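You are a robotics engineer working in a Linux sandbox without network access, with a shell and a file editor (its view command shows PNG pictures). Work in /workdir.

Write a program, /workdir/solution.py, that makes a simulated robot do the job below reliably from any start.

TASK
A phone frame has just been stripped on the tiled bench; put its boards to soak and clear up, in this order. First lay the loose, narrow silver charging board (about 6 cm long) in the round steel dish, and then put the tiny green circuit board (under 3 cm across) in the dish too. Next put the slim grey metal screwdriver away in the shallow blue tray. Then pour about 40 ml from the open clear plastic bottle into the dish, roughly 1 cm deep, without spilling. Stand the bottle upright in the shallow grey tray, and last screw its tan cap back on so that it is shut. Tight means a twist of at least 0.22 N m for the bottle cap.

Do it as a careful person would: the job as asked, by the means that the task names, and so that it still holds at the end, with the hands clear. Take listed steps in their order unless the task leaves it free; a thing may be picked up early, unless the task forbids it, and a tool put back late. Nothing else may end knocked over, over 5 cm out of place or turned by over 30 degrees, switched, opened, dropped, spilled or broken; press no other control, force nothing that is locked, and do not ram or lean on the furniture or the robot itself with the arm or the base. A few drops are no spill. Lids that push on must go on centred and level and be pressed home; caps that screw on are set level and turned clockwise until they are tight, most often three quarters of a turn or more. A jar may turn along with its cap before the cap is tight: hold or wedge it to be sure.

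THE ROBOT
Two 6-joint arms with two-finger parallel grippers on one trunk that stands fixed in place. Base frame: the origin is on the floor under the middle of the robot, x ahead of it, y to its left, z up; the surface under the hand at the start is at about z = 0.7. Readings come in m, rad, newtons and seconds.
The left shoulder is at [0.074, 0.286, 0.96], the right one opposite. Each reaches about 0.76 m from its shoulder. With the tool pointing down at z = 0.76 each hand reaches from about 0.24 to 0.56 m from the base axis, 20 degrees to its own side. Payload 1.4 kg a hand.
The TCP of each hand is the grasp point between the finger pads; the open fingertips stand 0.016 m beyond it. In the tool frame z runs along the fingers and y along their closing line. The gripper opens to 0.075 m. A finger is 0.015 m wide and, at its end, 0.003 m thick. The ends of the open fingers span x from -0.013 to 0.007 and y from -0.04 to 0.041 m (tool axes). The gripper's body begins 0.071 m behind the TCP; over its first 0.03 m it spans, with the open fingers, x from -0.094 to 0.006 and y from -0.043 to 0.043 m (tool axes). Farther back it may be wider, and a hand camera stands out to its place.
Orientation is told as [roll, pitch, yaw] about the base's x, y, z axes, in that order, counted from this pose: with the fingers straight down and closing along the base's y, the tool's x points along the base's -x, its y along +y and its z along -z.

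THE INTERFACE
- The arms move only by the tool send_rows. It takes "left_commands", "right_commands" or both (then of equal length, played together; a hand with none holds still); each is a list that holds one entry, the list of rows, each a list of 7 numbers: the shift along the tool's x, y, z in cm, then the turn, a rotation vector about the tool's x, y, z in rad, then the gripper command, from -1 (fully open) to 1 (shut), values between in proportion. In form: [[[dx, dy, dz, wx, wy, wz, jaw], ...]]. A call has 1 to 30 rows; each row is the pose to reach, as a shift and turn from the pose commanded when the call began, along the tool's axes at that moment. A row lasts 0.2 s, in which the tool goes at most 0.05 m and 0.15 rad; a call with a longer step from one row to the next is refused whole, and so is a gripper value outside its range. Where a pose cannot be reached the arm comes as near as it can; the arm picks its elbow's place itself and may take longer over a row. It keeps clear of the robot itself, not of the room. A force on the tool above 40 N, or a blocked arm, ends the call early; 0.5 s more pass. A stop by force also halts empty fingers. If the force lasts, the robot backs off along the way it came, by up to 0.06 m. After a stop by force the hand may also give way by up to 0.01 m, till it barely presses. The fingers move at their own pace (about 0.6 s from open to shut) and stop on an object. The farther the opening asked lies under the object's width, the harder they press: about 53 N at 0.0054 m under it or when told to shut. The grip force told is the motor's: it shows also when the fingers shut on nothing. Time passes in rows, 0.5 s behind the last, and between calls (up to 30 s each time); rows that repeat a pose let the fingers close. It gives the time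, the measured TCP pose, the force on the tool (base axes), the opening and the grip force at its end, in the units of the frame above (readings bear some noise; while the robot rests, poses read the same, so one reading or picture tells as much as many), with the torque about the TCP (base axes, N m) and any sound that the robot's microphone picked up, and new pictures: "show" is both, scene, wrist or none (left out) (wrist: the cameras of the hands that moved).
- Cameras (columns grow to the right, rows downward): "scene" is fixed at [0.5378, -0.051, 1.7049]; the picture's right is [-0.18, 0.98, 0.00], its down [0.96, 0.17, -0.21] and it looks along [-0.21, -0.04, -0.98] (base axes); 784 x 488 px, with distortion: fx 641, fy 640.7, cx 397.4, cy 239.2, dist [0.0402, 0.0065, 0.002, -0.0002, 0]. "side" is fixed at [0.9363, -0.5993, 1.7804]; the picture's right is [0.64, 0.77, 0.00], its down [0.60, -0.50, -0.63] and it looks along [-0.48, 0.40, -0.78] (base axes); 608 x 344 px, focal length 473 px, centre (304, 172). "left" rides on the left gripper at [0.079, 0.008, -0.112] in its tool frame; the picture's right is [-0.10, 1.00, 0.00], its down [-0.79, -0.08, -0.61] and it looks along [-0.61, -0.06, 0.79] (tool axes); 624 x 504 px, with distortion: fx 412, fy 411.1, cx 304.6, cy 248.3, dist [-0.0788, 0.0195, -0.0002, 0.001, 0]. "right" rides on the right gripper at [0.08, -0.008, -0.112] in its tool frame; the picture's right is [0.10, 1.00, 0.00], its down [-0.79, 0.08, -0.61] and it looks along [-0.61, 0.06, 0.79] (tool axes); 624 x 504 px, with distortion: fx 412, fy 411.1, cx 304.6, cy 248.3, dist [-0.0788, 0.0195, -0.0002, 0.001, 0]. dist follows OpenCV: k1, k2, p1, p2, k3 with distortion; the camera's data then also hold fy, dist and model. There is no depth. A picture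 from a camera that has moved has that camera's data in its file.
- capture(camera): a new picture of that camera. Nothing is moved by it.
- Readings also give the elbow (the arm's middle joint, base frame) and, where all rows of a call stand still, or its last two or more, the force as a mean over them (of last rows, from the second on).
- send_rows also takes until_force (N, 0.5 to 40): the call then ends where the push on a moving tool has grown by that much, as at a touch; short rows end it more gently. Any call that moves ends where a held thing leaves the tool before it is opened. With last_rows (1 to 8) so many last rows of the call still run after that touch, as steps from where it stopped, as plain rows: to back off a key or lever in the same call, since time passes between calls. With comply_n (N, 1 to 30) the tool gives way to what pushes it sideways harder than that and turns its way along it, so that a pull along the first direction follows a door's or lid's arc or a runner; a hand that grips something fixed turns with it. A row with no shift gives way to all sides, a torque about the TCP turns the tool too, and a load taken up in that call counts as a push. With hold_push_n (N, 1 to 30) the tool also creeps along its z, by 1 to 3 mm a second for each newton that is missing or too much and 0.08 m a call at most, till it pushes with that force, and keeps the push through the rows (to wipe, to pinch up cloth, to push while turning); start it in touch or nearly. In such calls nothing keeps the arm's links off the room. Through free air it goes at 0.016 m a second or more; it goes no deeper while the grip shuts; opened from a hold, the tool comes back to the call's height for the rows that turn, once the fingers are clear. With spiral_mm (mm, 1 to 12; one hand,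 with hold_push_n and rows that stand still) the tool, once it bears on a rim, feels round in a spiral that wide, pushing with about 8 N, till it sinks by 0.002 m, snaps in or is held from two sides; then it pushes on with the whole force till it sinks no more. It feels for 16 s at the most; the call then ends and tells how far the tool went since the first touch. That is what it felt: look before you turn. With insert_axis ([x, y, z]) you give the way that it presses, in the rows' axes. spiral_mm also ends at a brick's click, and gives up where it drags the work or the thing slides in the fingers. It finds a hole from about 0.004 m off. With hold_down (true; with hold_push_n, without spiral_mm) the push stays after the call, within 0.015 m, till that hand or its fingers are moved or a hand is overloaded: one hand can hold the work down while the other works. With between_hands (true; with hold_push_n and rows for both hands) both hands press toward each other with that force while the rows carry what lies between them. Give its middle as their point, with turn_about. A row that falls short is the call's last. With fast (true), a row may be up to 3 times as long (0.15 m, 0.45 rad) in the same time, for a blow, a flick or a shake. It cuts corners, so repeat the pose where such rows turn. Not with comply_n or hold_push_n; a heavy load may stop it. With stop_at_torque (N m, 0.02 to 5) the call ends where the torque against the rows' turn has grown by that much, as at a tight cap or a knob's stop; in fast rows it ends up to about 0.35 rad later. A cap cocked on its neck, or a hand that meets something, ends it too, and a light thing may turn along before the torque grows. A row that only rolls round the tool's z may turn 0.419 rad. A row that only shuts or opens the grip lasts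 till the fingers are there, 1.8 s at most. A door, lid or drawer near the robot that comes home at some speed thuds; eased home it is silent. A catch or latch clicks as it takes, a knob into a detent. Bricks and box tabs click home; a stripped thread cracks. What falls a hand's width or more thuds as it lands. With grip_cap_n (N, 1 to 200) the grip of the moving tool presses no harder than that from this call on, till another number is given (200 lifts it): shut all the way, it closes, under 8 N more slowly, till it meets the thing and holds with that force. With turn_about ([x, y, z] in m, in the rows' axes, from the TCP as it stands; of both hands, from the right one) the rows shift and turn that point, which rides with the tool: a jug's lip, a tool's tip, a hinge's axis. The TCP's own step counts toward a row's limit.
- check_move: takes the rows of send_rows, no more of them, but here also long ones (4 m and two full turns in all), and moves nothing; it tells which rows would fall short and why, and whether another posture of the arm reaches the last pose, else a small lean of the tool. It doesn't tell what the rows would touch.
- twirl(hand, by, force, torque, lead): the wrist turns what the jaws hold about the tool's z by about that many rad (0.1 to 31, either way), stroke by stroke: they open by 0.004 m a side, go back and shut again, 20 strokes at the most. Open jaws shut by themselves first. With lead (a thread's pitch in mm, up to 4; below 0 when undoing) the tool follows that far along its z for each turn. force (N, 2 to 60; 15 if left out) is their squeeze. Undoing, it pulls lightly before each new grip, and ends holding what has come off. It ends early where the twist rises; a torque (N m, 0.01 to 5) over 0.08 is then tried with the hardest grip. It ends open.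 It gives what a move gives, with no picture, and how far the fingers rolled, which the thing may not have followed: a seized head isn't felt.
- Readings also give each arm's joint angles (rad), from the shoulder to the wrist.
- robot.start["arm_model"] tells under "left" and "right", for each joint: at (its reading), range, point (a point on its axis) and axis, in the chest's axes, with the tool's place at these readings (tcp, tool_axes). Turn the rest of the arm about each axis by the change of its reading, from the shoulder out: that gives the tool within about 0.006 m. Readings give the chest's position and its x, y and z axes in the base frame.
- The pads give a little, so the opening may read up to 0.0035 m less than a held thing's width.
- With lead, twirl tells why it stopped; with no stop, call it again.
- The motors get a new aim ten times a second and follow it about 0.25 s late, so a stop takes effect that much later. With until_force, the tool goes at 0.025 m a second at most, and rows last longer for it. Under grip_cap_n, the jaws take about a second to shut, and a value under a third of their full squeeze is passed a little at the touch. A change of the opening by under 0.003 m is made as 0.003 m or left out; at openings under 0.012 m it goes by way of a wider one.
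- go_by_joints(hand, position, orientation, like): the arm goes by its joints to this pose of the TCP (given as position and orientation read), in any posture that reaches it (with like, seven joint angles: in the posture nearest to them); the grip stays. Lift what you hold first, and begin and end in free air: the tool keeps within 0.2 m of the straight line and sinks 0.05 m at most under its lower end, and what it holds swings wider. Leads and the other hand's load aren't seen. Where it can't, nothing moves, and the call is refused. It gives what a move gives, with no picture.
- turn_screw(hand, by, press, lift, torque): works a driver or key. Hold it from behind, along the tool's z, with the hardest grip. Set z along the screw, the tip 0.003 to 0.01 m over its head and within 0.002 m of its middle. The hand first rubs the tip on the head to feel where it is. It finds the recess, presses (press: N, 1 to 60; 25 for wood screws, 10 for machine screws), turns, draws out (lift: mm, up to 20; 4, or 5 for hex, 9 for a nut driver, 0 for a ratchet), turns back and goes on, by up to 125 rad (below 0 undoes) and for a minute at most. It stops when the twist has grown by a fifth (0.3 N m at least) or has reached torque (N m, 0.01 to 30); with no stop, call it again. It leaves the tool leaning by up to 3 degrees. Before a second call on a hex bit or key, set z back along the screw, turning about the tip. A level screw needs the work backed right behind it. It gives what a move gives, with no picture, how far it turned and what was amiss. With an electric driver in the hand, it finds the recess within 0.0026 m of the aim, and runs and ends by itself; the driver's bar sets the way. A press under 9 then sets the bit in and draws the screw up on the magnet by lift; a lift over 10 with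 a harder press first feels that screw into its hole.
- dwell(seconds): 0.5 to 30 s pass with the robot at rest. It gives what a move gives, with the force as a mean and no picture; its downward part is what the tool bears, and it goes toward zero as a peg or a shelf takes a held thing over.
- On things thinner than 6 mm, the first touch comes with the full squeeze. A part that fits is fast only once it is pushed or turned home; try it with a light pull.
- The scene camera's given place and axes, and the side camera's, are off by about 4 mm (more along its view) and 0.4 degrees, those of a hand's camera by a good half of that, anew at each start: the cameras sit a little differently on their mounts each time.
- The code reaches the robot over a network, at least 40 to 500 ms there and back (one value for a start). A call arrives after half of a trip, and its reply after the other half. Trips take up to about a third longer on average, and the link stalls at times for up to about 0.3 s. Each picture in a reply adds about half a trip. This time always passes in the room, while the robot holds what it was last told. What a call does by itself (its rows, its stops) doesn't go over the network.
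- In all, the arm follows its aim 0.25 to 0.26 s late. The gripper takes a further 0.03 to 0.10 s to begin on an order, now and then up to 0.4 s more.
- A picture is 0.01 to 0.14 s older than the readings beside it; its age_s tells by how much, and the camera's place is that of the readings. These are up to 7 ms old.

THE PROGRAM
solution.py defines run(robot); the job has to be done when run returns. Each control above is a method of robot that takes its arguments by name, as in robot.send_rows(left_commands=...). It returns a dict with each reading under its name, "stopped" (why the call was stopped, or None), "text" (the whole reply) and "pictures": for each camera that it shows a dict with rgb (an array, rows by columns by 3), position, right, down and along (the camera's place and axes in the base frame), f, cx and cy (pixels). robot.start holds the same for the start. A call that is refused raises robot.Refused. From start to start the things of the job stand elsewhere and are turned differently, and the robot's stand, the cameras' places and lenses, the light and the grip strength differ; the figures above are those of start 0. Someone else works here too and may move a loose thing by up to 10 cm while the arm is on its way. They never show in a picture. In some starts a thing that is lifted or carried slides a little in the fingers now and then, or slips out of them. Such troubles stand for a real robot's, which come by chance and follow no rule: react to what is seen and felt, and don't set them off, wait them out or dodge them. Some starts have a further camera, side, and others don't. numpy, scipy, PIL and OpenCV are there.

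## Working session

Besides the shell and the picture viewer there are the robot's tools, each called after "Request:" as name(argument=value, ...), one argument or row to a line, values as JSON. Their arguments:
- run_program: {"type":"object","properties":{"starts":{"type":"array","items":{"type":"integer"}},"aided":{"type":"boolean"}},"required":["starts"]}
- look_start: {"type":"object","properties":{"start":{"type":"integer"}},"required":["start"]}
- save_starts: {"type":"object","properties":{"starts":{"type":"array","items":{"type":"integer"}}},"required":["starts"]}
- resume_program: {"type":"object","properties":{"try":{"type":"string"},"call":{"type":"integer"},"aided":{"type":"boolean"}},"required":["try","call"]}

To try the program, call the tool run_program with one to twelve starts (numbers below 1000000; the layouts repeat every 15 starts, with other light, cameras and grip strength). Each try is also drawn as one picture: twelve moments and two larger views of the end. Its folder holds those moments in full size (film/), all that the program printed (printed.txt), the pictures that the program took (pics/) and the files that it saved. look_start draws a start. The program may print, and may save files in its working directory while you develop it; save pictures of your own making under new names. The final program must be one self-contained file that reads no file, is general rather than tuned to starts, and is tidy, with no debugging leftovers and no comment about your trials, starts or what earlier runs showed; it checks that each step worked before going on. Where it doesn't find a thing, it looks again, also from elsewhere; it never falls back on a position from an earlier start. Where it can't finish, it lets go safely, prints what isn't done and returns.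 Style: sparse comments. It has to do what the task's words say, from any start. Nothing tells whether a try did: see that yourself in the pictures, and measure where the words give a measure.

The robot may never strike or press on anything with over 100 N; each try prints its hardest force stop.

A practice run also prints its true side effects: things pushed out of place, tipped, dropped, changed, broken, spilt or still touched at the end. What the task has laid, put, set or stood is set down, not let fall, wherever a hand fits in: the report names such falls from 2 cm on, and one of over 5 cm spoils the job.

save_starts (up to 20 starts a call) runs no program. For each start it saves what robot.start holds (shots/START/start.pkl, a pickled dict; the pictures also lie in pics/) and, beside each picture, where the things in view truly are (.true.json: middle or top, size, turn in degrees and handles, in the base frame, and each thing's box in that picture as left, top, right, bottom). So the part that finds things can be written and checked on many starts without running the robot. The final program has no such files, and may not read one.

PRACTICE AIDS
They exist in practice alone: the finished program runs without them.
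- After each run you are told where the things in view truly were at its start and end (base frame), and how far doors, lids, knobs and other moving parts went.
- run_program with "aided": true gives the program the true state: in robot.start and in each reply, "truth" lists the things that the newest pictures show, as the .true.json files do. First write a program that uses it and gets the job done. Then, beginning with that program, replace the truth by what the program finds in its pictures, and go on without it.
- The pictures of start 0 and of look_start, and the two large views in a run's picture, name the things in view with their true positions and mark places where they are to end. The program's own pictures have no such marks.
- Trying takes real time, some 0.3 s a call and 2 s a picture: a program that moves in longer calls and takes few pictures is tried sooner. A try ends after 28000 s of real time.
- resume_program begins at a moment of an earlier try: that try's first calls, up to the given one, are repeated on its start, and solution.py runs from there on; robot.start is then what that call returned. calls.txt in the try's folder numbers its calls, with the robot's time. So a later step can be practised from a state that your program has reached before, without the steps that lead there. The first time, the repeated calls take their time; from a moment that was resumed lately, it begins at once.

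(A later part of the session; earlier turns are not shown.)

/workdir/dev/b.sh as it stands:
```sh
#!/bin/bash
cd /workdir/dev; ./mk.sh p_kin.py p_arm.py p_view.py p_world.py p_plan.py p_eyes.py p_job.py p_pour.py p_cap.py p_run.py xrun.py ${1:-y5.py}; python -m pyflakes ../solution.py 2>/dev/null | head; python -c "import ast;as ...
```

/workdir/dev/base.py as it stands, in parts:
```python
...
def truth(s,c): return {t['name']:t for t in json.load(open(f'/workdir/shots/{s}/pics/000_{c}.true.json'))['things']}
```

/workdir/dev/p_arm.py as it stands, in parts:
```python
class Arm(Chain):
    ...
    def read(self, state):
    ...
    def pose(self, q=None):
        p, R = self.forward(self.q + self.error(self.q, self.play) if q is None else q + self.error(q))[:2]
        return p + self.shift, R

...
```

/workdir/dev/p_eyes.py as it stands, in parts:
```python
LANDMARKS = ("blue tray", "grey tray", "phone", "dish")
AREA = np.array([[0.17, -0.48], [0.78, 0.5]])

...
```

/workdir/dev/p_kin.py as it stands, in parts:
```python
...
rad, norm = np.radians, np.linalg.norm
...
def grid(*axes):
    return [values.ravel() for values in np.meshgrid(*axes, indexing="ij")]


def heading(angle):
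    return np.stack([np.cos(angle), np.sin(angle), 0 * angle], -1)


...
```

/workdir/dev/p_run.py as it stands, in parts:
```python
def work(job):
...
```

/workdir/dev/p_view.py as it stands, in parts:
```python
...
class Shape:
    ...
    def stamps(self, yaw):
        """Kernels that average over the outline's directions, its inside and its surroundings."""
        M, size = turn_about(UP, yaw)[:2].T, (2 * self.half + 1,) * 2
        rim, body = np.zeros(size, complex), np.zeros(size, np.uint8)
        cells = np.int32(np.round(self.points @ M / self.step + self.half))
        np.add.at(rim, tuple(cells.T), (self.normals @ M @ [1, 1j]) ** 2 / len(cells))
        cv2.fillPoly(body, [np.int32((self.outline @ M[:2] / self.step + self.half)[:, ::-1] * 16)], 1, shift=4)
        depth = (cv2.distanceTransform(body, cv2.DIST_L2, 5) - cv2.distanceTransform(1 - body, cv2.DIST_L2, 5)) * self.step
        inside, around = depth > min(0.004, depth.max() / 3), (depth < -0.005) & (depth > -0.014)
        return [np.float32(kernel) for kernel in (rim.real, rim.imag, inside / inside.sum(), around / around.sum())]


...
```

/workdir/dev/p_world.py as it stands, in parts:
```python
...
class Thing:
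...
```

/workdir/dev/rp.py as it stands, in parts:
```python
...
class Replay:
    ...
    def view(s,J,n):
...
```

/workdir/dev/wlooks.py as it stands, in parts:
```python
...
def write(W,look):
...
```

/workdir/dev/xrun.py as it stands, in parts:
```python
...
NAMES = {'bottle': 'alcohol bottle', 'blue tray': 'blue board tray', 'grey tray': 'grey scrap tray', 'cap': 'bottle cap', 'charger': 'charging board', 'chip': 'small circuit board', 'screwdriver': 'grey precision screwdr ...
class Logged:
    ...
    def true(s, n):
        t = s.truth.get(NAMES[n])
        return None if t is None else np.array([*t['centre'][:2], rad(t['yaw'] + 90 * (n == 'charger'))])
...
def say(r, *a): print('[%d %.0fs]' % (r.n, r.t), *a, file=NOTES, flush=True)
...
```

View /workdir/v/m.png

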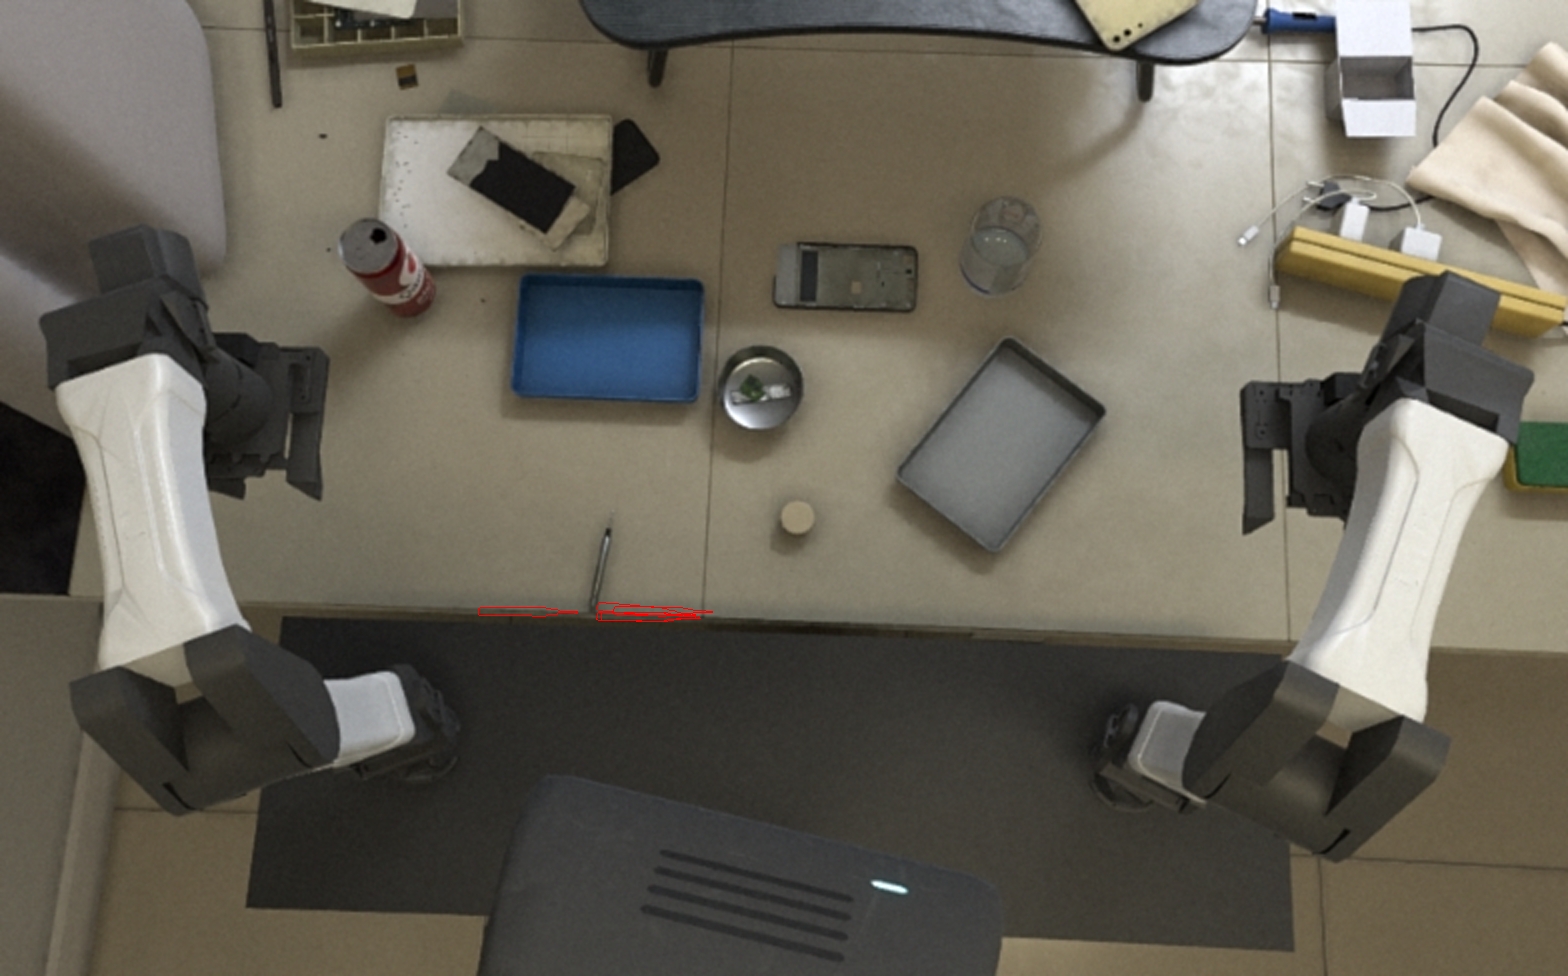

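Request:
save_starts(
  starts=[100,101,102,103,104,105,106,107,108,109,110,111,112,113,114,115,116,117,118,119],
)

```text
shots/100: start.pkl, pics/000_scene.true.json, pics/000_right.true.json, pics/000_left.true.json, pics/000_side.true.json
shots/101: start.pkl, pics/000_scene.true.json, pics/000_right.true.json, pics/000_left.true.json, pics/000_side.true.json
shots/102: start.pkl, pics/000_scene.true.json, pics/000_right.true.json, pics/000_left.true.json, pics/000_side.true.json
shots/103: start.pkl, pics/000_scene.true.json, pics/000_right.true.json, pics/000_left.true.json, pics/000_side.true.json
shots/104: start.pkl, pics/000_scene.true.json, pics/000_right.true.json, pics/000_left.true.json, pics/000_side.true.json
shots/105: start.pkl, pics/000_scene.true.json, pics/000_right.true.json, pics/000_left.true.json, pics/000_side.true.json
shots/106: start.pkl, pics/000_scene.true.json, pics/000_right.true.json, pics/000_left.true.json, pics/000_side.true.json
shots/107: start.pkl, pics/000_scene.true.json, pics/000_right.true.json, pics/000_left.true.json, pics/000_side.true.json
shots/108: start.pkl, pics/000_scene.true.json, pics/000_right.true.json, pics/000_left.true.json, pics/000_side.true.json
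shots/109: start.pkl, pics/000_scene.true.json, pics/000_right.true.json, pics/000_left.true.json, pics/000_side.true.json
shots/110: start.pkl, pics/000_scene.true.json, pics/000_right.true.json, pics/000_left.true.json, pics/000_side.true.json
shots/111: start.pkl, pics/000_scene.true.json, pics/000_right.true.json, pics/000_left.true.json, pics/000_side.true.json
shots/112: start.pkl, pics/000_scene.true.json, pics/000_right.true.json, pics/000_left.true.json, pics/000_side.true.json
shots/113: start.pkl, pics/000_scene.true.json, pics/000_right.true.json, pics/000_left.true.json, pics/000_side.true.json
shots/114: start.pkl, pics/000_scene.true.json, pics/000_right.true.json, pics/000_left.true.json, pics/000_side.true.json
shots/115: start.pkl, pics/000_scene.true.json, pics/000_right.true.json, pics/000_left.true.json, pics/000_side.true.json
shots/116: start.pkl, pics/000_scene.true.json, pics/000_right.true.json, pics/000_left.true.json, pics/000_side.true.json
shots/117: start.pkl, pics/000_scene.true.json, pics/000_right.true.json, pics/000_left.true.json, pics/000_side.true.json
shots/118: start.pkl, pics/000_scene.true.json, pics/000_right.true.json, pics/000_left.true.json, pics/000_side.true.json
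shots/119: start.pkl, pics/000_scene.true.json, pics/000_right.true.json, pics/000_left.true.json, pics/000_side.true.json
```

Request:
save_starts(
  starts=[120,121,122,123,124,125,126,127,128,129,130,131,132,133,134,135,136,137,138,139],
)

```text
shots/120: start.pkl, pics/000_scene.true.json, pics/000_right.true.json, pics/000_left.true.json, pics/000_side.true.json
shots/121: start.pkl, pics/000_scene.true.json, pics/000_right.true.json, pics/000_left.true.json, pics/000_side.true.json
shots/122: start.pkl, pics/000_scene.true.json, pics/000_right.true.json, pics/000_left.true.json, pics/000_side.true.json
shots/123: start.pkl, pics/000_scene.true.json, pics/000_right.true.json, pics/000_left.true.json, pics/000_side.true.json
shots/124: start.pkl, pics/000_scene.true.json, pics/000_right.true.json, pics/000_left.true.json, pics/000_side.true.json
shots/125: start.pkl, pics/000_scene.true.json, pics/000_right.true.json, pics/000_left.true.json, pics/000_side.true.json
shots/126: start.pkl, pics/000_scene.true.json, pics/000_right.true.json, pics/000_left.true.json, pics/000_side.true.json
shots/127: start.pkl, pics/000_scene.true.json, pics/000_right.true.json, pics/000_left.true.json, pics/000_side.true.json
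shots/128: start.pkl, pics/000_scene.true.json, pics/000_right.true.json, pics/000_left.true.json, pics/000_side.true.json
shots/129: start.pkl, pics/000_scene.true.json, pics/000_right.true.json, pics/000_left.true.json, pics/000_side.true.json
shots/130: start.pkl, pics/000_scene.true.json, pics/000_right.true.json, pics/000_left.true.json, pics/000_side.true.json
shots/131: start.pkl, pics/000_scene.true.json, pics/000_right.true.json, pics/000_left.true.json, pics/000_side.true.json
shots/132: start.pkl, pics/000_scene.true.json, pics/000_right.true.json, pics/000_left.true.json, pics/000_side.true.json
shots/133: start.pkl, pics/000_scene.true.json, pics/000_right.true.json, pics/000_left.true.json, pics/000_side.true.json
shots/134: start.pkl, pics/000_scene.true.json, pics/000_right.true.json, pics/000_left.true.json, pics/000_side.true.json
shots/135: start.pkl, pics/000_scene.true.json, pics/000_right.true.json, pics/000_left.true.json, pics/000_side.true.json
shots/136: start.pkl, pics/000_scene.true.json, pics/000_right.true.json, pics/000_left.true.json, pics/000_side.true.json
shots/137: start.pkl, pics/000_scene.true.json, pics/000_right.true.json, pics/000_left.true.json, pics/000_side.true.json
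shots/138: start.pkl, pics/000_scene.true.json, pics/000_right.true.json, pics/000_left.true.json, pics/000_side.true.json
shots/139: start.pkl, pics/000_scene.true.json, pics/000_right.true.json, pics/000_left.true.json, pics/000_side.true.json
```

```bash
cd /workdir/dev; cat lay.py; ls ../runs/*/views.pkl; grep INIT= train.py | cut -c200-
```

```text
import json,glob,numpy as np
def layout(s):
    th={}
    for k in (s,s+15):
      for f in glob.glob(f'/workdir/shots/{k}/pics/*.true.json'):
        for t in json.load(open(f))['things']: th[t['name']]=t
    N=dict(bottle='alcohol bottle',blue='blue board tray',grey='grey scrap tray',cap='bottle cap',charger='charging board',chip='small circuit board',driver='grey precision screwdriver',dish='steel alcohol dish')
    if 'blue board tray' not in th: th['blue board tray']=dict(centre=[.57,.14,.712],yaw=-90)
    return {k:np.array([*th[n]['centre'][:2],np.radians(th[n]['yaw'])]) for k,n in N.items()}
../runs/019_start0/views.pkl
../runs/020_start2/views.pkl
../runs/021_start2/views.pkl
../runs/022_start2/views.pkl
../runs/023_start2/views.pkl
../runs/024_start1/views.pkl
../runs/025_start2/views.pkl
../runs/026_start2/views.pkl
../runs/027_start2/views.pkl
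../runs/028_start2/views.pkl
../runs/029_start2/views.pkl
../runs/030_start2/views.pkl
../runs/031_start2/views.pkl
../runs/032_start1/views.pkl
../runs/033_start1/views.pkl
1.5),'bottle':dict(i_grey=.6,i_busy=.3,a_busy=-.4),'chip':dict(i_green=1,a_green=-.5,a_busy=-.4),'charger':dict(i_busy=.5,i_grey=.3,i_dark=-.3,a_busy=-.8),'screwdriver':dict(i_busy=.4,i_dark=.4,a_busy=-.8,a_dark=-.2),'cap':dict(i_busy=-.5,i_grey=-.5,i_dark=-.3,i_blue=-1,a_busy=-.3)}
```

```bash
cd /workdir/dev; python - <<'E'
s=open('p_view.py').read()
old=s[s.index("        cells = np.int32(np.round(self.points @ M"):s.index("        cv2.fillPoly(body")]
new='''        points, normals, weights = self.points, self.normals, np.ones(len(self.points)) / len(self.points)
        length, width = self.outline.max(0)
        if length > 3 * width:
            # A slim thing's sides end with it, unlike a joint between tiles.
            x, y = grid(np.outer([-1, 1], length + np.linspace(0.004, 0.014, 8)), [-width, width])
            points, normals = np.r_[points, np.c_[x, y, 0 * x]], np.r_[normals, heading(0 * x + np.pi / 2)]
            weights = np.r_[weights, 0 * x - 0.7 / len(x)]
        np.add.at(rim, tuple(np.int32(np.round(points @ M / self.step + self.half)).T), (normals @ M @ [1, 1j]) ** 2 * weights)
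'''
s=s.replace(old,new)
open('p_view.py','w').write(s)
s=open('p_eyes.py').read()
s=s.replace("AREA = np.array([[0.17, -0.48], [0.78, 0.5]])","AREA = np.array([[0.17, -0.48], [0.78, 0.56]])")
open('p_eyes.py','w').write(s)
s=open('y5.py').read()
s=s.replace("    work(J)\n",'''    det = J.detect
    def detect(view, name, near=None, span=.03):
        o = det(view, name, near, span); t = r.true(name)
        if t is None or r.truth[NAMES[name]]['at'] != r.n or (near is not None and span < .1) or name in J.lifted and name not in J.things and J.before is not None and view.arm is None: return o
        if o is None or norm(o.pose[:2] - t[:2]) > .03:
            say(r, 'HELPED', name, o and o.pose); o = Thing(name, t)
        return o
    if r.truth and HELP: J.detect = detect
    work(J)
HELP = True
''')
open('y5.py','w').write(s)
E
./b.sh
```

```text
(no output)
```

Request:
run_program(
  starts=[211],
  aided=true,
)

```text
start 211: the program ran to its end; ended at 545 s after 259 calls; force stops 0; side effects: none; picture: runs/036_start211/film.png
truly, at the start (base frame, m): charging board middle [0.343, 0.184, 0.702], turned 65.0 degrees; dish top [0.42, 0.032, 0.704], turned -11.0 degrees; small circuit board middle [0.289, 0.127, 0.701], turned 68.0 degrees; steel alcohol dish middle [0.42, 0.032, 0.716], turned -11.0 degrees; grey precision screwdriver middle [0.245, 0.183, 0.704], turned -8.0 degrees; board tray top [0.47, 0.19, 0.702], turned -90.0 degrees; alcohol bottle middle [0.565, -0.203, 0.778], turned 98.0 degrees; scrap tray top [0.374, -0.211, 0.702], turned 143.0 degrees; bottle cap middle [0.29, -0.01, 0.711], turned -90.0 degrees; blue board tray middle [0.47, 0.19, 0.712], turned -90.0 degrees; grey scrap tray middle [0.374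, -0.211, 0.712], turned 143.0 degrees; empty red can middle [0.516, 0.404, 0.768], turned -132.0 degrees; foil tape strip middle [0.534, -0.012, 0.702], turned -90.0 degrees; foil tape tail middle [0.554, -0.012, 0.702], turned to -0.2 degrees (shut 0.0, open 100.0); foil tape tail middle [0.57, -0.012, 0.702], turned to 0.2 degrees (shut 0.0, open 100.0); stripped phone frame middle [0.55, -0.05, 0.703], turned -90.0 degrees
truly, at the end (base frame, m): charging board middle [0.416, 0.034, 0.706], turned 31.0 degrees; dish top [0.418, 0.031, 0.704], turned -10.0 degrees; small circuit board middle [0.416, 0.034, 0.708], turned 64.0 degrees; steel alcohol dish middle [0.418, 0.031, 0.716], turned -10.0 degrees; grey precision screwdriver middle [0.47, 0.188, 0.706], turned 80.0 degrees; board tray top [0.47, 0.19, 0.702], turned -90.0 degrees; alcohol bottle middle [0.359, -0.205, 0.78], turned 0.0 degrees; scrap tray top [0.374, -0.212, 0.702], turned 142.0 degrees; bottle cap middle [0.359, -0.205, 0.85], turned -104.0 degrees; empty red can middle [0.516, 0.404, 0.768], turned -132.0 degrees; grey scrap tray middle [0.374, -0.212, 0.712], turned 142.0 degrees; blue board tray middle [0.47, 0.19, 0.712], turned -90.0 degrees; narrow charger lead tip middle [0.543, -0.493, 0.703], turned 179.0 degrees
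truly, parts that move: foil tape tail turns from 0 (shut) to 100 (open) degrees: -0.2 at the start, -0.2 to -0.2 on the way, -0.2 at the end; foil tape tail turns from 0 (shut) to 100 (open) degrees: 0.2 at the start, 0.2 to 0.2 on the way, 0.2 at the end; foil tape tail turns from 0 (shut) to 100 (open) degrees: -0.2 at the start, -0.2 to -0.2 on the way, -0.2 at the end; near board catch slides from 0 (shut) to 1 (open) mm: -0 at the start, -0 to -0 on the way, -0 at the end; far board catch slides from 0 (shut) to 1 (open) mm: -0 at the start, -0 to -0 on the way, -0 at the end; pliers handle turns from 0 (shut) to 38 (open) degrees: 0 at the start, 0 to 0 on the way, 0 at the end; curved tweezers arm turns from 0 (shut) to 4 (open) degrees: -0 at the start, -0 to -0 on the way, -0 at the end
Trying again: a move of the right arm was refused: row 1 steps farther than a row can; nothing moved.
Trying again: the cap is not to be seen.
Trying again: the cap is not to be seen.
Trying again: the cap is not to be seen.
Trying again: the cap is not to be seen.
Trying again: the cap is not to be seen.
Trying again: the cap is not to be seen.
Trying again: the cap is not to be seen.
Trying again: the cap is not to be seen.
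Trying again: the cap is not to be seen.
Stopping: it would not work after several tries. Not done: screwing the cap on.
```

```bash
cd /workdir/dev; cut -c1-220 ../runs/036*/notes.txt | grep -v "MISSING'\]"
```

```text
[38 103s] calib [-0.1  0.4 -0.9 -0.7 -1.2 -3.8] [ 0.4 -0.4 -0.4  2.   2.  -0.6] eye [-2.8 -0.3  0. ] [-4.5 -1.3  1.1] noise [0.8 0.8 0.9] 16 err [-1.4  1.3] 
[40 106s] survey ['screwdriver err [-27.    4.5] -179.0']
[42 111s] look left charger err [1.1 1.1] 0.0
[49 124s] picked charger w 0.0152 lean 3.0
[51 128s] look left dish err [-1.4  1. ] 
[59 140s] survey ['charger MISSING', 'screwdriver err [-27.    4.5] -179.0']
   changed mm2 1177
[60 140s] survey ['screwdriver err [-27.    4.5] -179.0']
[62 149s] look left chip err [-1.7  0.6] 1.0
[70 161s] picked chip w 0.0215 lean 0.0
[72 164s] look left dish err [-1.8 -0.1] 
[80 178s] survey ['chip MISSING', 'screwdriver err [-27.    4.5] -179.0']
   changed mm2 1102
[81 178s] survey ['screwdriver err [-27.    4.5] -179.0']
[83 185s] look left screwdriver err [-0.3  2.1] -0.0
[85 187s] look left screwdriver err [-0.7  2.1] -1.0
[90 198s] picked screwdriver w 0.0074 lean -20.0
[92 204s] look left blue tray err [-0.3  2.3] -0.0
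   changed mm2 1962
[104 227s] bottle err [-3.4  0.8]  dz 0.4
[107 230s] bottle err [-4.   0.1]  dz 0.1
[117 248s] look left dish err [-1.9 -0.9] 
[125 272s] depth 0.0 tilt 90.0
[130 287s] depth 0.0 tilt 92.0
[135 302s] depth 0.0 tilt 94.0
[140 318s] depth 0.0 tilt 96.0
[145 333s] depth 0.0 tilt 98.0
[150 348s] depth 0.0 tilt 100.3
[155 363s] depth 5.3 tilt 103.3
[160 379s] depth 8.5 tilt 106.2
[165 394s] depth 8.5 tilt 107.2
[170 409s] depth 9.0 tilt 108.2
[183 437s] bottle err [-2.4 -2.9]  dz 1.4
[183 437s] stood [('bottle', [0.369, -0.208, 0.78], 0, 155.0), ('grey tray', [0.374, -0.211, 0.712], 0, 143.0)]
[187 447s] look right cap err [-1.7  2.8] 
[195 460s] picked cap w 0.0318 lean 0.0
[197 465s] bottle err [-1.8  1.2]  dz 2.6
[201 471s] bottle err [-1.5  1. ]  dz 2.5
[201 471s] probe [0. 0.] missed []
[208 479s] seated cap-bottle [1.0, -1.0, 78.0] yaw b 155.0 c-b 149.0 tilts 0 0 [ 0.2  0.  16. ]
[212 490s] twist -100 push 10 m 0.06 F [2.5 1.3 9.9] lag6 0.60 cap-bottle [0.0, 0.0, 71.0] yaw b 152.0 c-b 312.0 tilts 0 0
[219 504s] twist 85 push 26 m 0.03 F [-2.3  0.1 22.8] lag6 0.35 cap-bottle [1.0, 0.0, 70.0] yaw b 150.0 c-b 299.0 tilts 1 1
[221 506s] twist 70 push 26 m 0.06 F [-2.2  0.7 23. ] lag6 0.68 cap-bottle [0.0, 0.0, 70.0] yaw b 149.0 c-b 286.0 tilts 1 0
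[223 509s] twist 55 push 26 m 0.06 F [-2.4 -0.1 24.2] lag6 0.64 cap-bottle [1.0, 0.0, 70.0] yaw b 149.0 c-b 271.0 tilts 0 0
[225 511s] twist 40 push 26 m 0.13 F [-2.   0.3 23.2] lag6 1.12 cap-bottle [1.0, 0.0, 70.0] yaw b 148.0 c-b 257.0 tilts 0 0
[227 513s] twist 25 push 26 m 0.17 F [-1.3  0.6 22.6] lag6 1.16 cap-bottle [1.0, 0.0, 70.0] yaw b 135.0 c-b 256.0 tilts 0 0
[229 515s] twist 10 push 26 m 0.23 F [ 0.4  2.  23.8] lag6 1.50 cap-bottle [0.0, 0.0, 71.0] yaw b 121.0 c-b 255.0 tilts 0 0
[231 517s] twist -5 push 26 m 0.20 F [-0.7  0.3 23.7] lag6 1.39 cap-bottle [1.0, 0.0, 70.0] yaw b 106.0 c-b 255.0 tilts 0 0
[233 519s] twist -20 push 26 m 0.15 F [-2.   0.5 21.8] lag6 1.28 cap-bottle [0.0, 0.0, 70.0] yaw b 90.0 c-b 256.0 tilts 0 0
[235 521s] twist -35 push 26 m 0.16 F [ 2.3  0.8 22.2] lag6 1.52 cap-bottle [0.0, 0.0, 70.0] yaw b 76.0 c-b 255.0 tilts 0 0
[237 523s] twist -50 push 26 m 0.22 F [ 0.8  2.1 21.5] lag6 1.27 cap-bottle [0.0, 0.0, 70.0] yaw b 61.0 c-b 255.0 tilts 1 1
[239 525s] twist -65 push 26 m 0.20 F [ 0.8  1.7 21.2] lag6 1.22 cap-bottle [1.0, -1.0, 70.0] yaw b 46.0 c-b 255.0 tilts 0 0
[241 527s] twist -80 push 26 m 0.21 F [ 0.9  0.4 21.5] lag6 1.30 cap-bottle [0.0, 0.0, 70.0] yaw b 31.0 c-b 255.0 tilts 0 0
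[243 529s] twist -95 push 26 m 0.16 F [ 1.7  1.7 21.2] lag6 1.13 cap-bottle [0.0, 0.0, 70.0] yaw b 15.0 c-b 255.0 tilts 0 0
[245 532s] twist -110 push 26 m 0.13 F [ 1.3  0.4 21.4] lag6 1.20 cap-bottle [0.0, 0.0, 70.0] yaw b 1.0 c-b 255.0 tilts 0 0
```

```bash
cd /workdir/dev; cat b.sh; wc p_*.py xrun.py y5.py; cat p_kin.py p_arm.py
```

```text
#!/bin/bash
cd /workdir/dev; ./mk.sh p_kin.py p_arm.py p_view.py p_world.py p_plan.py p_eyes.py p_job.py p_pour.py p_cap.py p_run.py xrun.py ${1:-y5.py}; python -m pyflakes ../solution.py 2>/dev/null | head; python -c "import ast;ast.parse(open('../solution.py').read())"
  151   987  7786 p_arm.py
   96   534  4474 p_cap.py
  111   575  5112 p_eyes.py
  199  1245 10125 p_job.py
  132   591  4541 p_kin.py
  124   967  7047 p_plan.py
  185  1183  9969 p_pour.py
   18    77   732 p_run.py
  262  1754 14778 p_view.py
  156  1036  8271 p_world.py
   65   552  4458 xrun.py
   30   246  1740 y5.py
 1529  9747 79033 total
"""Put two phone boards to soak, clear the screwdriver away, pour, and cap the bottle."""
import collections
import contextlib
import copy
import functools
import itertools

import cv2
import numpy as np
from scipy.ndimage import gaussian_filter1d, map_coordinates
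from scipy.spatial import KDTree
from scipy.spatial.transform import Rotation

HANDS = ("left", "right")
JOINTS = [0, 1, 3, 4, 5, 6]
BENCH = 0.70
UP = np.array([0.0, 0.0, 1.0])
DOWN_POSE = np.diag([-1.0, 1.0, -1.0])
FULL_OPENING = 0.075
rad, norm = np.radians, np.linalg.norm


class Trouble(Exception):
    pass


class Stopped(Trouble):
    pass


def turn(v):
    v = np.asarray(v, float)
    return Rotation.from_rotvec(v.reshape(-1, 3)).as_matrix().reshape(v.shape[:-1] + (3, 3))


def turn_about(axis, angle):
    return turn(np.multiply.outer(np.asarray(angle, float), axis))


def rotvec(R):
    return Rotation.from_matrix(R.reshape(-1, 3, 3)).as_rotvec().reshape(R.shape[:-1])


def flip(R):
    return np.swapaxes(R, -1, -2)


def grid(*axes):
    return [values.ravel() for values in np.meshgrid(*axes, indexing="ij")]


def heading(angle):
    return np.stack([np.cos(angle), np.sin(angle), 0 * angle], -1)


def wrap(angle):
    return (angle + np.pi) % (2 * np.pi) - np.pi


def nearest_rotation(M):
    u, _, v = np.linalg.svd(M)
    return u @ v


def bearing(v):
    return np.arctan2(v[..., 1], v[..., 0])


def cheapest(cost, failure):
    if not np.isfinite(np.min(cost)):
        raise Trouble(failure)
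    return np.argmin(cost)


def tool_axes(yaw, lean=0.0):
    """Fingers down, closing across the heading yaw, tips leaning toward that heading."""
    return turn_about(UP, yaw) @ turn_about([0, -1.0, 0], lean) @ DOWN_POSE


class Chain:
    """Forward and closed-form inverse kinematics of one arm."""

    def __init__(self, start, hand):
        model = start["arm_model"][hand]
        C, origin = np.array(start["chest axes"]).T, np.array(start["chest position"])
        self.zero = np.array(model["at"])[JOINTS]
        self.limits = np.array(model["range"])[JOINTS]
        self.axes = np.array(model["axis"])[JOINTS] @ C.T
        self.axes /= norm(self.axes, axis=1)[:, None]
        self.points = np.array(model["point"])[JOINTS] @ C.T + origin
        self.tcp = C @ model["tcp"] + origin
        self.frame = nearest_rotation(C @ np.array(model["tool_axes"]).T)
        self.level = np.array([0, 0, np.pi / 2, 0, np.pi / 2, 0])
        p, R, A, P = self.forward(self.level)
        self.base, self.level_frame = P[0] * [1, 1, 0], R
        self.signs = np.sign([A[0, 2], 1, 1, 1, A[4, 2], A[5, 0]])
        wrist = np.array([P[4, 0], P[5, 1], P[5, 2]])
        self.wrist = R.T @ (wrist - p)
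        self.shoulder = complex(P[1, 0] - P[0, 0], P[1, 2])
        self.upper, self.fore = (complex(*(P[i + 1] - P[i])[::2]) for i in (1, 2))
        self.link = wrist[0] - P[3, 0]

    def forward(self, q):
        """Tool place and axes, joint axes and points on them, for any stack of joint angles."""
        turns = np.moveaxis(turn(self.axes * (q - self.zero)[..., None]), -3, 0)
        R, t, A, P = np.eye(3) + 0 * turns[0], 0, [], []
        for axis, point, r in zip(self.axes, self.points, turns):
            A.append(R @ axis)
            P.append(R @ point + t)
            R = R @ r
            t = P[-1] - R @ point
        return R @ self.tcp + t, R @ self.frame, np.stack(A, -2), np.stack(P, -2)

    def slack(self, q):
        return np.minimum(q - self.limits[:, 0], self.limits[:, 1] - q).min(-1)

    def inverse(self, p, R):
        """Joints for any stack of poses, and how far they stay from their limits (rad)."""
        w = p + R @ self.wrist - self.base
        swing = bearing(w)
        M = turn_about(UP, -swing) @ R @ self.level_frame.T
        pitch = np.arctan2(-M[..., 2, 0], M[..., 0, 0])
        side = np.arcsin(np.clip(M[..., 1, 0], -1, 1))
        roll = np.arctan2(-M[..., 1, 2], M[..., 1, 1])
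        d = np.hypot(w[..., 0], w[..., 1]) + 1j * w[..., 2] - self.link * np.exp(-1j * pitch) - self.shoulder
        a, b = abs(self.upper), abs(self.fore)
        cos = (abs(d) ** 2 - a * a - b * b) / (2 * a * b)
        bend = np.arccos(np.clip(cos, -1, 1))
        q2 = wrap(np.angle(self.upper) - np.angle(d) + np.angle(a + b * np.exp(-1j * bend)))
        q3 = bend + np.angle(self.fore) - np.angle(self.upper)
        q = np.stack([swing, q2, q3, wrap(pitch - q2 - q3), side, roll], -1) * self.signs + self.level
        return q, np.minimum(self.slack(q), np.where(cos < 1, bend - 0.3, 0.7 - cos))


class Arm(Chain):
    """An arm whose true joints differ from their readings, and whose joints stick."""

    WEIGHTS = np.triu(np.ones((6, 5)), -1) * [1.5, 1.0, 0.45, 0.4, 0.7] * 9.8
    STIFFNESS = np.array([80.0, 80, 80, 10, 10, 10])
    PLAY = rad(0.18)
    # Joint offsets, sag under load, twist of the camera's mount, shift of the base.
    USUAL_FAULTS = np.r_[np.zeros(6), rad([0, 0, 0.1, 0.65, 0.65, 0]), np.zeros(6)]
    FAULT_SPREAD = np.r_[rad([0.5, 0.8, 1, 3, 1.5, 2.5, 0.01, 0.04, 0.1, 0.3, 0.4, 0.2, 0.3, 0.3, 0.3]), [0.006] * 3]

    def __init__(self, robot, hand):
        super().__init__(robot.start, hand)
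        self.robot, self.hand, self.faults = robot, hand, self.USUAL_FAULTS.copy()
        self.offset, self.sag, self.twist, self.stray = np.split(self.faults, [6, 12, 15])
        self.push, self.play, self.jaw, self.q, self.hold = 0.0, 0.0, -1.0, None, None
        self.read(robot.start)
        self.aim = self.q.copy()
        (p, R, A, P), picture = self.forward(self.q), robot.start["pictures"][hand]
        self.home = np.cross(A, p - P).T
        self.eye = self.told_eye = R.T @ (picture["position"] - p)
        self.lens = nearest_rotation(R.T @ np.column_stack([picture["right"], picture["down"], picture["along"]]))

    def read(self, state):
        self.state = state
        R = Rotation.from_euler("xyz", self.value("orientation")).as_matrix() @ DOWN_POSE
        q, fine = self.value("joint angles")[JOINTS], self.inverse(self.value("position"), R)[0]
        q = (q + fine) / 2 if abs(fine - q).max() < 0.006 else q
        if self.q is not None:
            self.play = float(np.clip(self.play + (q[0] - self.q[0]) / self.PLAY, -1, 1))
        self.q = q

    def value(self, name):
        return np.array(self.state[f"{self.hand}_{name}"])

    @property
    def width(self):
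        return float(self.value("grip_width"))

    @property
    def holds(self):
        return bool(self.hold) and self.width > 0.004 and self.value("grasp_force") > 3

    def is_near(self, p, R):
        here, frame = self.pose()
        return norm(here - p) < 0.012 and norm(rotvec(frame @ R.T)) < 0.25

    def load(self, q):
        """Rough gravity torque on each joint."""
        p, R, A, P = self.forward(q)
        hand = (p + R @ [-0.03, 0, -0.09])[..., None, :]
        centres = np.concatenate([(P[..., 1:4, :] + P[..., 2:5, :]) / 2, P[..., 5:, :], hand], -2)
        return (A * np.cross(UP, self.WEIGHTS @ centres - self.WEIGHTS.sum(1)[:, None] * P)).sum(-1)

    def error(self, q, play=0.0):
        return self.offset + self.sag * self.load(q) - np.eye(6)[0] * self.PLAY * play

    @property
    def shift(self):
        """Readings are nearly right about position at the first pose, whatever the offsets."""
        return self.stray - self.home @ self.offset

    def pose(self, q=None):
        p, R = self.forward(self.q + self.error(self.q, self.play) if q is None else q + self.error(q))[:2]
        return p + self.shift, R

    def reach(self, p, R):
        """The readings at which the tool truly has these poses, and the room left to the limits."""
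        true, margin = self.inverse(p - self.shift, R)
        q = true - self.error(true - self.offset)
        return q, np.minimum(margin, self.slack(q))

    def solve(self, p, R):
        q, margin = self.reach(p, R)
        if margin < -0.03:
            raise Trouble(f"the {self.hand} arm cannot reach {np.round(p, 3)}")
        q[0] += self.PLAY * np.clip(self.play + (q[0] + self.PLAY * self.play - self.q[0]) / self.PLAY * 3, -1, 1)
        return np.clip(q, self.limits[:, 0] + 0.015, self.limits[:, 1] - 0.015)

    def friction(self, q):
        return rad([0.2, 0.14, 0.2, 0.28, 0.24, 0.26] + abs(self.load(q)) * [0, 0.055, 0.03, 0.03, 0, 0])

    def spring(self, q, push):
        """How far past q the soft joints are commanded to press down with this force."""
        p, _, A, P = self.forward(q)
        return np.cross(A, p - P) @ UP * -push / self.STIFFNESS

    def send(self, rows, **options):
        try:
            self.read(self.robot.send_rows(**{self.hand + "_commands": [rows]}, **options))
        except self.robot.Refused as refusal:
            raise Stopped(f"a move of the {self.hand} arm was refused: {refusal}") from None
        stop = self.state["stopped"] or "out of reach" in self.state["text"] and "out of reach"
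        if stop:
            self.aim, self.push = self.q.copy(), 0.0
            raise Stopped(f"the {self.hand} arm was stopped: {stop}")

    def follow(self, path, push=0.0, **options):
        """Run through joint positions, commanding each joint ahead by its friction."""
        touch = push or self.push
        pushes = np.minimum(np.arange(1, len(path) + 1) / min(len(path), 4), 1) * (push - self.push) + self.push
        for first in range(0, len(path), 28):
            begin, last, rows, band = self.q, self.q.copy(), [], self.friction(self.q)
            lead = np.clip(self.aim - self.q - self.spring(self.q, self.push), -band, band)
            p0, R0 = self.forward(self.aim)[:2]
            for q, force in zip(path[first:first + 28], pushes[first:]):
                moves = abs(q - last) > rad(0.06)
                lead = np.where(moves, np.sign(q - last) * self.friction(q), lead)
                last = np.where(moves, q, last)
                aim = np.clip(q + lead + self.spring(q, force), self.limits[:, 0] + 0.005, self.limits[:, 1] - 0.005)
                p, R = self.forward(aim)[:2]
                rows.append([*map(float, R0.T @ (p - p0) * 100), *map(float, rotvec(R0.T @ R)), self.jaw])
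            self.send(rows + rows[-1:], **options)
            self.push, band, travel = force, self.friction(self.q), self.q - begin
            slid = (abs(travel) > rad(0.25)) & (travel * lead > 0)
            self.aim = aim if touch or self.hold else self.q + np.where(slid, lead, np.clip(aim - self.q, -band, band))

    def glide(self, corners, pace=1.0):
        """Go by joints through the corners, starting and ending gently."""
        fine = np.vstack([np.linspace(a, b, 20) for a, b in zip([self.q, *corners], corners)])
        p, R = self.forward(fine)[:2]
        steps = np.maximum(norm(np.diff(p, axis=0), axis=1) / 0.035, norm(rotvec(R[1:] @ flip(R[:-1])), axis=1) / 0.115)
        way = np.r_[0, np.cumsum(steps + 1e-9)] / pace
        speeds = np.minimum(np.arange(1, way[-1] + 4), np.arange(1, way[-1] + 4)[::-1]).clip(0, 3)
        self.follow(np.column_stack([np.interp(speeds.cumsum() / speeds.sum() * way[-1], way, joint) for joint in fine.T]))

    def line(self, p, R, step=0.02, swing=0.1, about=np.zeros(3), **options):
        p0, R0 = self.pose()
        w, a, b = rotvec(R @ R0.T), p0 + R0 @ about, p + R @ about
        n = int(max(norm(p - p0) / step, norm(w) / swing)) + 1
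        frames = [(f, turn(w * f) @ R0) for f in np.arange(1, n + 1) / n]
        self.follow([self.solve(a + (b - a) * f - M @ about, M) for f, M in frames], **options)

    def settle(self, p, R, tolerance=0.001, tries=4):
        for _ in range(tries):
            here, frame = self.pose()
            if norm(here - p) < tolerance and norm(rotvec(frame @ R.T)) < tolerance * 8:
                break
            self.line(p, R)

    def land(self, p, R, push):
        """Come down till the fingertips touch, and only then press, since pressing in the air drifts sideways."""
        self.line(p + UP * 0.007, R, step=0.012)
        self.settle(p + UP * 0.007, R, 0.0015, 3)
        self.line(p - UP * 0.002, R, step=0.002)
        self.follow([self.solve(p - UP * 0.002, R)] * 4, push=push)

    def grip(self, width, rows=3, **options):
        self.jaw = float(np.clip(1 - 2 * width / FULL_OPENING, -1, 1))
        self.send([[0, 0, 0, 0, 0, 0, self.jaw]] * rows, **options)
```

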